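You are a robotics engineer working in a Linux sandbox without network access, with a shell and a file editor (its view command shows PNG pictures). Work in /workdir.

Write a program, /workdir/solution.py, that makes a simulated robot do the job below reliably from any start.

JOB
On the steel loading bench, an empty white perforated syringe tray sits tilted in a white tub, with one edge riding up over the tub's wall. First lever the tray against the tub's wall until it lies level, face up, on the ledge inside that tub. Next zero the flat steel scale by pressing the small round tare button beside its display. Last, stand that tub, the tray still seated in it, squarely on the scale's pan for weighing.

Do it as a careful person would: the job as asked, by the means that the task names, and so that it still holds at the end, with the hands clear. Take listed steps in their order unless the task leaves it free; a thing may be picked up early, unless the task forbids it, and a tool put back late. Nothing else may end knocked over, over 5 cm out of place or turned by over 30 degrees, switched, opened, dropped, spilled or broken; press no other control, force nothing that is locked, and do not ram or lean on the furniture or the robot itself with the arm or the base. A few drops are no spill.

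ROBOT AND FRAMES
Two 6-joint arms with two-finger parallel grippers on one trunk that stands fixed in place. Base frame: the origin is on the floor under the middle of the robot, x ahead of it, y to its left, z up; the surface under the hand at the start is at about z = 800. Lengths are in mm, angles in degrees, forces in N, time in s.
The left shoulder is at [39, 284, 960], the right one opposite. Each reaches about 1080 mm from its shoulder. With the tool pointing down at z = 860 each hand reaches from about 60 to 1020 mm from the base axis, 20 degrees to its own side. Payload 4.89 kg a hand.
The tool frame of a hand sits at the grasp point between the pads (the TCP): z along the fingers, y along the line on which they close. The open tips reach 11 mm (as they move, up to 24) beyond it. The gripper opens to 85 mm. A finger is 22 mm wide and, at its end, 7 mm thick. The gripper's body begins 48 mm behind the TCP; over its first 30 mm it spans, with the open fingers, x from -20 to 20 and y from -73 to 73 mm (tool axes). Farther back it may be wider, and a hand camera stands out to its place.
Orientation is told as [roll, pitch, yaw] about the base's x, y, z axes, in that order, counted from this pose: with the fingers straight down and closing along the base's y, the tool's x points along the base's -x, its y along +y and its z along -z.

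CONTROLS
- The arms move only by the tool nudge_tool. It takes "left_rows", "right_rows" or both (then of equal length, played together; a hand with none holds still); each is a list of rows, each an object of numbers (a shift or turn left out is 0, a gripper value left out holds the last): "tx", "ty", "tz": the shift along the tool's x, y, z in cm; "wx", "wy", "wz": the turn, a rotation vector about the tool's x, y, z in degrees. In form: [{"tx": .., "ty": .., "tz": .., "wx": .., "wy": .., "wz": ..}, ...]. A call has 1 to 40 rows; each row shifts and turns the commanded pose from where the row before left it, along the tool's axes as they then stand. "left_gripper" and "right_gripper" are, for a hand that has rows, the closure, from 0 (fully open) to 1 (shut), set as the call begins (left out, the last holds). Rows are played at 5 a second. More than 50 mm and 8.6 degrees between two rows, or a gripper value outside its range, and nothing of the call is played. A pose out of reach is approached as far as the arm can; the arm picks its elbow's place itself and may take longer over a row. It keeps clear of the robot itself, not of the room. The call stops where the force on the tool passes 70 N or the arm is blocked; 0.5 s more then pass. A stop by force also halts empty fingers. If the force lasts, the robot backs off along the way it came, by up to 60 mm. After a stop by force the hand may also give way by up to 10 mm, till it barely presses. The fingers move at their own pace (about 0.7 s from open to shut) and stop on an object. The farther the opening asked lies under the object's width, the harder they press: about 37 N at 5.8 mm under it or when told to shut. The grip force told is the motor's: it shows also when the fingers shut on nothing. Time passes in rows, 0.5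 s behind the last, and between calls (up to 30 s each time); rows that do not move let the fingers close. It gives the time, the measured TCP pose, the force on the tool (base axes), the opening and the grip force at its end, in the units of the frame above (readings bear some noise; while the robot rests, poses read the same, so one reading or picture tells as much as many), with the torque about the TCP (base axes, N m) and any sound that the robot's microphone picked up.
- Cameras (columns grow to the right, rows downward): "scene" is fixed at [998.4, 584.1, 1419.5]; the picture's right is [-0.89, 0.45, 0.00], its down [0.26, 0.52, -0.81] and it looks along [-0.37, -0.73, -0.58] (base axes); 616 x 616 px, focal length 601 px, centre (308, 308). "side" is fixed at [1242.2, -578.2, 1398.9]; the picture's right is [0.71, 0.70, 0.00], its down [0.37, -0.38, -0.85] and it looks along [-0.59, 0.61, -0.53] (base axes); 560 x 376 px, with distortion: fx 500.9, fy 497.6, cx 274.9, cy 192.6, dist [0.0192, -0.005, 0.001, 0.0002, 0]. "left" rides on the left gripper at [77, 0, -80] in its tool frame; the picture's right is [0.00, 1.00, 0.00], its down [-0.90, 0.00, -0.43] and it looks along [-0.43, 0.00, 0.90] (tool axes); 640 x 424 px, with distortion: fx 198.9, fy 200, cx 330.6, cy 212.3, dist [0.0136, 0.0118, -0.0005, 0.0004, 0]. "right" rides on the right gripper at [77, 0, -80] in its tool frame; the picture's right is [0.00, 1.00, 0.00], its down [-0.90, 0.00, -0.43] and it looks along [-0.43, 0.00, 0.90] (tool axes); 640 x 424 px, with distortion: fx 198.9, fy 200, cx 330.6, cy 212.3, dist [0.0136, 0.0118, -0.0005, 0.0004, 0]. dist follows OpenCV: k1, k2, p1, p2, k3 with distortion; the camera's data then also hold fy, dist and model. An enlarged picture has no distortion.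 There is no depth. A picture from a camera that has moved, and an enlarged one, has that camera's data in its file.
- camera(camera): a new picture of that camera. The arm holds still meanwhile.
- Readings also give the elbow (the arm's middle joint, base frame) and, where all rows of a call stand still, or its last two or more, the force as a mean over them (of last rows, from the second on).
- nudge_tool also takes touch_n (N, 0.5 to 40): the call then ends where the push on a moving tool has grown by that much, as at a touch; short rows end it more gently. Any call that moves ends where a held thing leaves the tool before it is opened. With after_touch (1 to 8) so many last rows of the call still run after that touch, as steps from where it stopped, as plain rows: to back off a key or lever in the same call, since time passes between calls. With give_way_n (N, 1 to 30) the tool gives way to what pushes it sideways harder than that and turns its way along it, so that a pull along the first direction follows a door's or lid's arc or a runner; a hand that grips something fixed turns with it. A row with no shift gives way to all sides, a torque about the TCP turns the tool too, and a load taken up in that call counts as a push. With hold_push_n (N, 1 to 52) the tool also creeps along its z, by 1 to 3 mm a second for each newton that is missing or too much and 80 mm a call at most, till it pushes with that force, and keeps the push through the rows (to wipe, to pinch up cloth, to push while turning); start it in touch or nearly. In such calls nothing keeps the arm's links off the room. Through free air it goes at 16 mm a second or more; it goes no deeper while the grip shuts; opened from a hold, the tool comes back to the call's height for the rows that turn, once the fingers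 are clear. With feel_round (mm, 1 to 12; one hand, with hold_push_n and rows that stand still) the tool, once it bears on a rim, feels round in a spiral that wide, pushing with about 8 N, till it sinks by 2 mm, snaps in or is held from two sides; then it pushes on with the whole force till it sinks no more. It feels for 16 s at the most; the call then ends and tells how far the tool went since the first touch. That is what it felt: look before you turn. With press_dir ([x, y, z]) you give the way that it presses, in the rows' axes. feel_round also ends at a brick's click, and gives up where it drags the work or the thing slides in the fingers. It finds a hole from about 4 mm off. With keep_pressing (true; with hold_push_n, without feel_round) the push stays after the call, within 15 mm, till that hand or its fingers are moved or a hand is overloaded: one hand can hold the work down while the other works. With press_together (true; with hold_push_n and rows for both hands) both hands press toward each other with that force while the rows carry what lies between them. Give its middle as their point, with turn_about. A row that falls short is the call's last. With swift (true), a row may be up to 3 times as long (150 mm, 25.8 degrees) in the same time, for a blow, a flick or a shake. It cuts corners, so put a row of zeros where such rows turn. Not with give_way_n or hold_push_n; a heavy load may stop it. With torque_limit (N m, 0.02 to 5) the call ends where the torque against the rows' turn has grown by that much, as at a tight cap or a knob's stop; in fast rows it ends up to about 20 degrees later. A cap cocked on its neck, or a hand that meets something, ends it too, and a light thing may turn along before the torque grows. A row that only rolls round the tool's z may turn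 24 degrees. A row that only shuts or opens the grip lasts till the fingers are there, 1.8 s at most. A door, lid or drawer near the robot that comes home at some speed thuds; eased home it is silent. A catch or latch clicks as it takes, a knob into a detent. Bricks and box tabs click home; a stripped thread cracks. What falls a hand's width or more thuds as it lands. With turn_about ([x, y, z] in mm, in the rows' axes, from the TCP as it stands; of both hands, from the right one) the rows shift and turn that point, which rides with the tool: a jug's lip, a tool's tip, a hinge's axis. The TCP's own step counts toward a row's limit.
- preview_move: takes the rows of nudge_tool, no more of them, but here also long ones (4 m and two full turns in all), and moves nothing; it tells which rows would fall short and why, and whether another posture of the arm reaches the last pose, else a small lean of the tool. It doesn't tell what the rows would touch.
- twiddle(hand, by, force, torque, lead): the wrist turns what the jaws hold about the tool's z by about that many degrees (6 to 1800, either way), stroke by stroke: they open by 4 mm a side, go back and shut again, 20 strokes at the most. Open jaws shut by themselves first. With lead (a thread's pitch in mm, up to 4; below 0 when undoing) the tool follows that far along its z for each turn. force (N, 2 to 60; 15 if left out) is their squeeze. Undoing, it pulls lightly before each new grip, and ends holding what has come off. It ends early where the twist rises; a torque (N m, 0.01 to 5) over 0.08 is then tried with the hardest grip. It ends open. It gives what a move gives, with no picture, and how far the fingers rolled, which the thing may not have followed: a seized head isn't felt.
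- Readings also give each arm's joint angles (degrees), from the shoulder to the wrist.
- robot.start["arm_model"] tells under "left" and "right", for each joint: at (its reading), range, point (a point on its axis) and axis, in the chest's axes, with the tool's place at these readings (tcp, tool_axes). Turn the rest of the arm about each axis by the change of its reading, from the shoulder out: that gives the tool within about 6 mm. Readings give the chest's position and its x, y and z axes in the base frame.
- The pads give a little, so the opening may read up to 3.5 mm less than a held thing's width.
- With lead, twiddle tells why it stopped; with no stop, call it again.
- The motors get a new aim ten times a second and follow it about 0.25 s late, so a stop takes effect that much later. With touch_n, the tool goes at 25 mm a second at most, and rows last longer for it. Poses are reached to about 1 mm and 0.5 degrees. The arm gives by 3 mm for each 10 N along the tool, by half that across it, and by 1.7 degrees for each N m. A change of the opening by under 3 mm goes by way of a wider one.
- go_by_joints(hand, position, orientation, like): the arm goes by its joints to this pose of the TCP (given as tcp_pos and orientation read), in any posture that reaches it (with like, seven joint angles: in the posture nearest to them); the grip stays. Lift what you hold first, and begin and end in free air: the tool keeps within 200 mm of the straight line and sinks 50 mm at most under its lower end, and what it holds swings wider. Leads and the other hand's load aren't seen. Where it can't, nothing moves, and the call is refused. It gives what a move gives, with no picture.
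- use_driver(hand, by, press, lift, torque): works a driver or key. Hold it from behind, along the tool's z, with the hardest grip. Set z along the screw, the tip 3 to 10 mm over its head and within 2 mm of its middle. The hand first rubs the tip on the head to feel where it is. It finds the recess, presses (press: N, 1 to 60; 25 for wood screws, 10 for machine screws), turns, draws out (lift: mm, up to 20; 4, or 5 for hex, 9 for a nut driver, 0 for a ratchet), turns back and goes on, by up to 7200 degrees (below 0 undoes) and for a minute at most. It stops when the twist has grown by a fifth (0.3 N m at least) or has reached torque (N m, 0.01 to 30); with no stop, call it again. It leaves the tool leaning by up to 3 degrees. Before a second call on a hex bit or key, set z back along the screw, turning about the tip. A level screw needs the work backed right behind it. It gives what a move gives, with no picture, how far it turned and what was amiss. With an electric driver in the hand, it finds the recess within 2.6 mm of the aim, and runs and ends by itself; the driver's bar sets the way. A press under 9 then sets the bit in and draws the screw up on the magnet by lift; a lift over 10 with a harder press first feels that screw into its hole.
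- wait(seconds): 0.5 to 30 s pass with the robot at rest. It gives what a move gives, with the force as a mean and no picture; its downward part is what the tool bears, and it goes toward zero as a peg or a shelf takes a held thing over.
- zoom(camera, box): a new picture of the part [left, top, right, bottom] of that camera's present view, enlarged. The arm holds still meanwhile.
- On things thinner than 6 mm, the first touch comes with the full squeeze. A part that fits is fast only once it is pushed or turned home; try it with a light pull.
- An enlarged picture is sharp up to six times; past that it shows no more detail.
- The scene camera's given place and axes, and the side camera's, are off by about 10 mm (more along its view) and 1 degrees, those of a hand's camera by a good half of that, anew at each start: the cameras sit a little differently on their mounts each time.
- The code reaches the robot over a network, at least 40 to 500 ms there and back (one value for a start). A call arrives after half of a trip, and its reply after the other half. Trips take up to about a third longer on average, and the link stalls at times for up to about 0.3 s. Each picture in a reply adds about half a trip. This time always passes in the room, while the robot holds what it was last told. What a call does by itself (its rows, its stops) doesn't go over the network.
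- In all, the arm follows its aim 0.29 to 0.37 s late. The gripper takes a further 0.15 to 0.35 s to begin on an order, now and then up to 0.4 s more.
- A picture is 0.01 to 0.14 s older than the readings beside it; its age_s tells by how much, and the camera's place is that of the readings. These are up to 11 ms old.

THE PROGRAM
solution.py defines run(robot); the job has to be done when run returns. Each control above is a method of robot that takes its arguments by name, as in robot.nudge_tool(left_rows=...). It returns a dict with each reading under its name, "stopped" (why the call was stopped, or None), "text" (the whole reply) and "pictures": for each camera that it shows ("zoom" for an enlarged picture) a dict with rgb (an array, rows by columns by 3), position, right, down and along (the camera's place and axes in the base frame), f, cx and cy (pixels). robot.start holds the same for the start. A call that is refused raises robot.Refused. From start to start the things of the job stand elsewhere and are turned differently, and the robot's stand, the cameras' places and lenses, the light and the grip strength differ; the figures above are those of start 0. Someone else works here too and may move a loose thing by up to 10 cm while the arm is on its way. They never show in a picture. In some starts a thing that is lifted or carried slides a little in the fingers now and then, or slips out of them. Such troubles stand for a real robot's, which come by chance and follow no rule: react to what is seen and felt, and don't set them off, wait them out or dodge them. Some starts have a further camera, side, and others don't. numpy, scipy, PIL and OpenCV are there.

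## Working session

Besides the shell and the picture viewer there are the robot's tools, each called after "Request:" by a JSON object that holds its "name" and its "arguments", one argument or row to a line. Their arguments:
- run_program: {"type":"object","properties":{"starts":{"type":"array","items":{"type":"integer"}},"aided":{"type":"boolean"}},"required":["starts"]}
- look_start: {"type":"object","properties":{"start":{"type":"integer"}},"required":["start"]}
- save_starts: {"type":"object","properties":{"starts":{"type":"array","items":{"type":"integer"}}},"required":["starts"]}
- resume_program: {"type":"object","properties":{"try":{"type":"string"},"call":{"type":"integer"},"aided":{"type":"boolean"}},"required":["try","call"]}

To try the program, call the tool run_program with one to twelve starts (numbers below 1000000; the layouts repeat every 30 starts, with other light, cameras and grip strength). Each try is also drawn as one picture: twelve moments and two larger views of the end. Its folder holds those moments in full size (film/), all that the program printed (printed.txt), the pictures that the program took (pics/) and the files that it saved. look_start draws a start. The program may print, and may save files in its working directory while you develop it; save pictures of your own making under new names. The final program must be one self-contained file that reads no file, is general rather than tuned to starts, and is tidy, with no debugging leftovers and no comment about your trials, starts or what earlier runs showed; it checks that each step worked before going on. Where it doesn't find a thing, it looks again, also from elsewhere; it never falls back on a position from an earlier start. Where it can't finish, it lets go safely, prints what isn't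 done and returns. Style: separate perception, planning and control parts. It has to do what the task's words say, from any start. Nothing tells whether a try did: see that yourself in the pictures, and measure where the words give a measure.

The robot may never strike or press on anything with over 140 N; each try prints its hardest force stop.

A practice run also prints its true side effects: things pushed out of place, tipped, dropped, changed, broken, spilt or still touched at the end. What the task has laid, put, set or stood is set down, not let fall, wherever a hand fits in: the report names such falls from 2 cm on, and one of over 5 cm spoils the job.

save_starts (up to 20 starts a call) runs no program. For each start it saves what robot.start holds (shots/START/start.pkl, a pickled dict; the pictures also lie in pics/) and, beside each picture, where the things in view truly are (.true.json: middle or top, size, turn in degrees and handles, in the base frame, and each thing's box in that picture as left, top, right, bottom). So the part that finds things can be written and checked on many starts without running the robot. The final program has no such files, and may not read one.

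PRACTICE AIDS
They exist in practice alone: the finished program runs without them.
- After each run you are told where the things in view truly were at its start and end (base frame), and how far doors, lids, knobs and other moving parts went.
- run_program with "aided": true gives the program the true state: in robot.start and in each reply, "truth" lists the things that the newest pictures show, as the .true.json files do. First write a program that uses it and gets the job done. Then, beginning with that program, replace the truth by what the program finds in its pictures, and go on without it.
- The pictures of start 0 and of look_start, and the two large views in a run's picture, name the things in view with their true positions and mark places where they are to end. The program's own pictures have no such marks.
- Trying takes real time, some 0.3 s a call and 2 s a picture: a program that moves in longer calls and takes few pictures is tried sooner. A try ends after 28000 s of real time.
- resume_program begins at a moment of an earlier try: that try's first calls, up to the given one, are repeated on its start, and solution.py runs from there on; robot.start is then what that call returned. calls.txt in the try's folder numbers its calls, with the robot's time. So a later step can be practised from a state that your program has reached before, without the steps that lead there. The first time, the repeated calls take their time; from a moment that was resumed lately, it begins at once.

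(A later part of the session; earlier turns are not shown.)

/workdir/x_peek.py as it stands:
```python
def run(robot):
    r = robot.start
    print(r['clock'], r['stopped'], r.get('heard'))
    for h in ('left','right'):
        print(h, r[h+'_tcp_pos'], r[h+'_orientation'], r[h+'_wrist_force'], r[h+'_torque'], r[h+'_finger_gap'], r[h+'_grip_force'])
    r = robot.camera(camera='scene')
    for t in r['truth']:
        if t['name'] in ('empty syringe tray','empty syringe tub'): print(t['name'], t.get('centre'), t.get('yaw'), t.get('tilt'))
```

Request:
{"name": "resume_program", "arguments": {
  "try": "040_start184336",
  "call": 65,
  "aided": true
}}

```text
start 184336: the program ran to its end; ended at 132 s after 1 calls; force stops 0; side effects: tub empty is still touched; picture: runs/042_start184336/film.png
truly, at the start (base frame, mm): empty syringe tray middle [580.0, -32.0, 900.0], turned -131.0 degrees; seat of tub A438 top [522.0, -99.0, 866.0], turned -131.0 degrees; tare button middle [768.0, 92.0, 819.0], slid to -0.0 (shut 0.0, open 2.0); empty syringe tub middle [522.0, -99.0, 848.0], turned -131.0 degrees; kitchen scale pan top [912.0, 170.0, 818.0], turned -90.0 degrees; sponge middle [584.0, 200.0, 816.0]; magnifying glass middle [589.0, 395.0, 809.0], turned -85.0 degrees; marker cap middle [822.0, -137.0, 808.0], turned 8.0 degrees; batch card middle [704.0, 420.0, 800.0], turned -86.0 degrees; reject pot lid middle [940.0, -120.0, 916.0], turned -90.0 degrees; felt marker middle [815.0, -84.0, 808.0], turned 8.0 degrees; spray bottle trigger middle [992.0, 405.0, 1025.0], turned to -0.0 degrees (shut 0.0, open 20.0); ink pad middle [859.0, 390.0, 808.0], turned -90.0 degrees; reject pot middle [940.0, -120.0, 859.0], turned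 -90.0 degrees; bench scale middle [894.0, 170.0, 809.0], turned -90.0 degrees; glass syringe middle [816.0, -584.0, 854.0], turned -90.0 degrees
truly, at the end (base frame, mm): empty syringe tray middle [607.0, 81.0, 919.0], turned -164.0 degrees; seat of tub A438 top [608.0, 82.0, 910.0], turned -164.0 degrees; tare button middle [768.0, 92.0, 819.0], slid to -0.0 (shut 0.0, open 2.0); empty syringe tub middle [608.0, 82.0, 892.0], turned -164.0 degrees; kitchen scale pan top [912.0, 170.0, 818.0], turned -90.0 degrees; sponge middle [584.0, 200.0, 816.0]; felt marker middle [815.0, -84.0, 808.0], turned 8.0 degrees; magnifying glass middle [589.0, 395.0, 809.0], turned -85.0 degrees; marker cap middle [822.0, -137.0, 808.0], turned 8.0 degrees; batch card middle [704.0, 420.0, 800.0], turned -86.0 degrees; reject pot lid middle [940.0, -120.0, 916.0], turned -90.0 degrees; reject pot middle [940.0, -120.0, 859.0], turned -90.0 degrees; bench scale middle [894.0, 170.0, 809.0], turned -90.0 degrees; ink pad middle [859.0, 390.0, 808.0], turned -90.0 degrees; rubber stamp middle [844.0, 520.0, 839.0], turned -90.0 degrees
truly, parts that move: tare button slides from 0 (shut) to 2 (open) mm: -0 at the start, -0 to -0 on the way, -0 at the end; spray bottle trigger turns from 0 (shut) to 20 (open) degrees: -0 at the start, -0 to -0 on the way, -0 at the end
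131.4 None None
left [574.7, 191.1, 958.6] [0.9, -14.0, 16.1] [-0.7, -1.2, -0.9] [-0.11, -0.2, -0.1] 11.8 37.8
right [640.8, -28.8, 953.2] [1.6, -28.0, 15.3] [0.9, 0.6, -2.5] [-0.01, 0.21, -0.13] 12.1 37.6
empty syringe tray [607.0, 81.0, 919.0] -164.0 1
empty syringe tub [608.0, 82.0, 892.0] -164.0 1
```

Request:
{"name": "resume_program", "arguments": {
  "try": "040_start184336",
  "call": 68,
  "aided": true
}}

```text
start 184336: the program ran to its end; ended at 138 s after 1 calls; force stops 0; side effects: tub empty is still touched; picture: runs/043_start184336/film.png
truly, at the start (base frame, mm): empty syringe tray middle [580.0, -32.0, 900.0], turned -131.0 degrees; seat of tub A438 top [522.0, -99.0, 866.0], turned -131.0 degrees; tare button middle [768.0, 92.0, 819.0], slid to -0.0 (shut 0.0, open 2.0); empty syringe tub middle [522.0, -99.0, 848.0], turned -131.0 degrees; kitchen scale pan top [912.0, 170.0, 818.0], turned -90.0 degrees; sponge middle [584.0, 200.0, 816.0]; magnifying glass middle [589.0, 395.0, 809.0], turned -85.0 degrees; marker cap middle [822.0, -137.0, 808.0], turned 8.0 degrees; batch card middle [704.0, 420.0, 800.0], turned -86.0 degrees; reject pot lid middle [940.0, -120.0, 916.0], turned -90.0 degrees; felt marker middle [815.0, -84.0, 808.0], turned 8.0 degrees; spray bottle trigger middle [992.0, 405.0, 1025.0], turned to -0.0 degrees (shut 0.0, open 20.0); ink pad middle [859.0, 390.0, 808.0], turned -90.0 degrees; reject pot middle [940.0, -120.0, 859.0], turned -90.0 degrees; bench scale middle [894.0, 170.0, 809.0], turned -90.0 degrees; glass syringe middle [816.0, -584.0, 854.0], turned -90.0 degrees
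truly, at the end (base frame, mm): empty syringe tray middle [607.0, 80.0, 903.0], turned -164.0 degrees; seat of tub A438 top [608.0, 81.0, 893.0], turned -164.0 degrees; tare button middle [768.0, 92.0, 819.0], slid to -0.0 (shut 0.0, open 2.0); empty syringe tub middle [608.0, 81.0, 876.0], turned -164.0 degrees; kitchen scale pan top [912.0, 170.0, 818.0], turned -90.0 degrees; sponge middle [584.0, 200.0, 815.0]; felt marker middle [815.0, -84.0, 808.0], turned 8.0 degrees; magnifying glass middle [589.0, 395.0, 809.0], turned -85.0 degrees; marker cap middle [822.0, -137.0, 808.0], turned 8.0 degrees; batch card middle [704.0, 420.0, 800.0], turned -86.0 degrees; reject pot lid middle [940.0, -120.0, 916.0], turned -90.0 degrees; reject pot middle [940.0, -120.0, 859.0], turned -90.0 degrees; bench scale middle [894.0, 170.0, 809.0], turned -90.0 degrees; ink pad middle [859.0, 390.0, 808.0], turned -90.0 degrees; rubber stamp middle [844.0, 520.0, 839.0], turned -90.0 degrees
truly, parts that move: tare button slides from 0 (shut) to 2 (open) mm: -0 at the start, -0 to -0 on the way, -0 at the end; spray bottle trigger turns from 0 (shut) to 20 (open) degrees: -0 at the start, -0 to -0 on the way, -0 at the end
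137.6 stopped in row 10 (left hand): the force on the tool changed by as much as was asked; the commanded pose now lies on the row's line, as far along as the tool got None
left [575.8, 190.1, 942.2] [1.4, -14.1, 16.1] [-0.1, 0.0, 3.2] [0.11, 0.06, 0.08] 12.2 37.8
right [641.3, -29.8, 936.4] [1.6, -28.0, 15.6] [0.4, -1.7, 0.4] [0.17, 0.06, -0.06] 12.1 37.6
empty syringe tray [607.0, 80.0, 902.0] -164.0 1
empty syringe tub [608.0, 81.0, 876.0] -164.0 1
```

```bash
cd /workdir && cp final_v037.py solution.py && cmp solution.py runs/040_start184336/solution.py && echo restored
```

```text
restored
```

```bash
cd /workdir && grep -n "LEAST_GRIP_DEPTH =" final_v037.py; sed -n 719,722p final_v037.py; cp x_peek.py solution.py
```

```text
782:LEAST_GRIP_DEPTH = 7.0
def grip_depth(grip):
    """How far the finger tips reach under the rim."""
    return RIM_HEIGHT - min(apply(grip, [side * FINGER_HALF_WIDTH, 0.0, TIP_REACH])[2] for side in (-1, 1))
```

Request:
{"name": "resume_program", "arguments": {
  "try": "040_start184336",
  "call": 51,
  "aided": true
}}

```text
start 184336: the program ran to its end; ended at 116 s after 1 calls; force stops 0; side effects: tub empty is still touched; picture: runs/044_start184336/film.png
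truly, at the start (base frame, mm): empty syringe tray middle [580.0, -32.0, 900.0], turned -131.0 degrees; seat of tub A438 top [522.0, -99.0, 866.0], turned -131.0 degrees; tare button middle [768.0, 92.0, 819.0], slid to -0.0 (shut 0.0, open 2.0); empty syringe tub middle [522.0, -99.0, 848.0], turned -131.0 degrees; kitchen scale pan top [912.0, 170.0, 818.0], turned -90.0 degrees; sponge middle [584.0, 200.0, 816.0]; magnifying glass middle [589.0, 395.0, 809.0], turned -85.0 degrees; marker cap middle [822.0, -137.0, 808.0], turned 8.0 degrees; batch card middle [704.0, 420.0, 800.0], turned -86.0 degrees; reject pot lid middle [940.0, -120.0, 916.0], turned -90.0 degrees; felt marker middle [815.0, -84.0, 808.0], turned 8.0 degrees; spray bottle trigger middle [992.0, 405.0, 1025.0], turned to -0.0 degrees (shut 0.0, open 20.0); ink pad middle [859.0, 390.0, 808.0], turned -90.0 degrees; reject pot middle [940.0, -120.0, 859.0], turned -90.0 degrees; bench scale middle [894.0, 170.0, 809.0], turned -90.0 degrees; glass syringe middle [816.0, -584.0, 854.0], turned -90.0 degrees
truly, at the end (base frame, mm): empty syringe tray middle [521.0, -100.0, 875.0], turned -131.0 degrees; seat of tub A438 top [521.0, -99.0, 866.0], turned -131.0 degrees; tare button middle [768.0, 92.0, 819.0], slid to -0.0 (shut 0.0, open 2.0); empty syringe tub middle [521.0, -99.0, 848.0], turned -131.0 degrees; kitchen scale pan top [912.0, 170.0, 818.0], turned -90.0 degrees; marker cap middle [822.0, -137.0, 808.0], turned 8.0 degrees; felt marker middle [815.0, -84.0, 808.0], turned 8.0 degrees; sponge middle [584.0, 200.0, 816.0]; reject pot lid middle [940.0, -120.0, 916.0], turned -90.0 degrees; reject pot middle [940.0, -120.0, 859.0], turned -90.0 degrees; magnifying glass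 middle [589.0, 395.0, 809.0], turned -85.0 degrees
truly, parts that move: tare button slides from 0 (shut) to 2 (open) mm: -0 at the start, -0 to 1.6 on the way, -0 at the end; spray bottle trigger turns from 0 (shut) to 20 (open) degrees: -0 at the start, -0 to -0 on the way, -0 at the end
114.9 None None
left [434.0, -24.8, 898.4] [-0.2, -14.0, 49.0] [-0.3, 0.1, -0.4] [-0.11, -0.27, -0.07] 12.1 37.7
right [608.9, -173.8, 899.6] [0.6, -27.8, 48.8] [1.1, 0.7, 0.2] [-0.01, 0.13, 0.02] 12.1 37.3
empty syringe tray [521.0, -100.0, 875.0] -131.0 0
empty syringe tub [521.0, -99.0, 848.0] -131.0 0
```

```bash
cd /workdir && cp final_v037.py solution.py && cmp solution.py runs/040_start184336/solution.py && echo restored && python -c "import solution; print(callable(solution.run))" && wc -l solution.py
```

```text
restored
True
1271 solution.py
```

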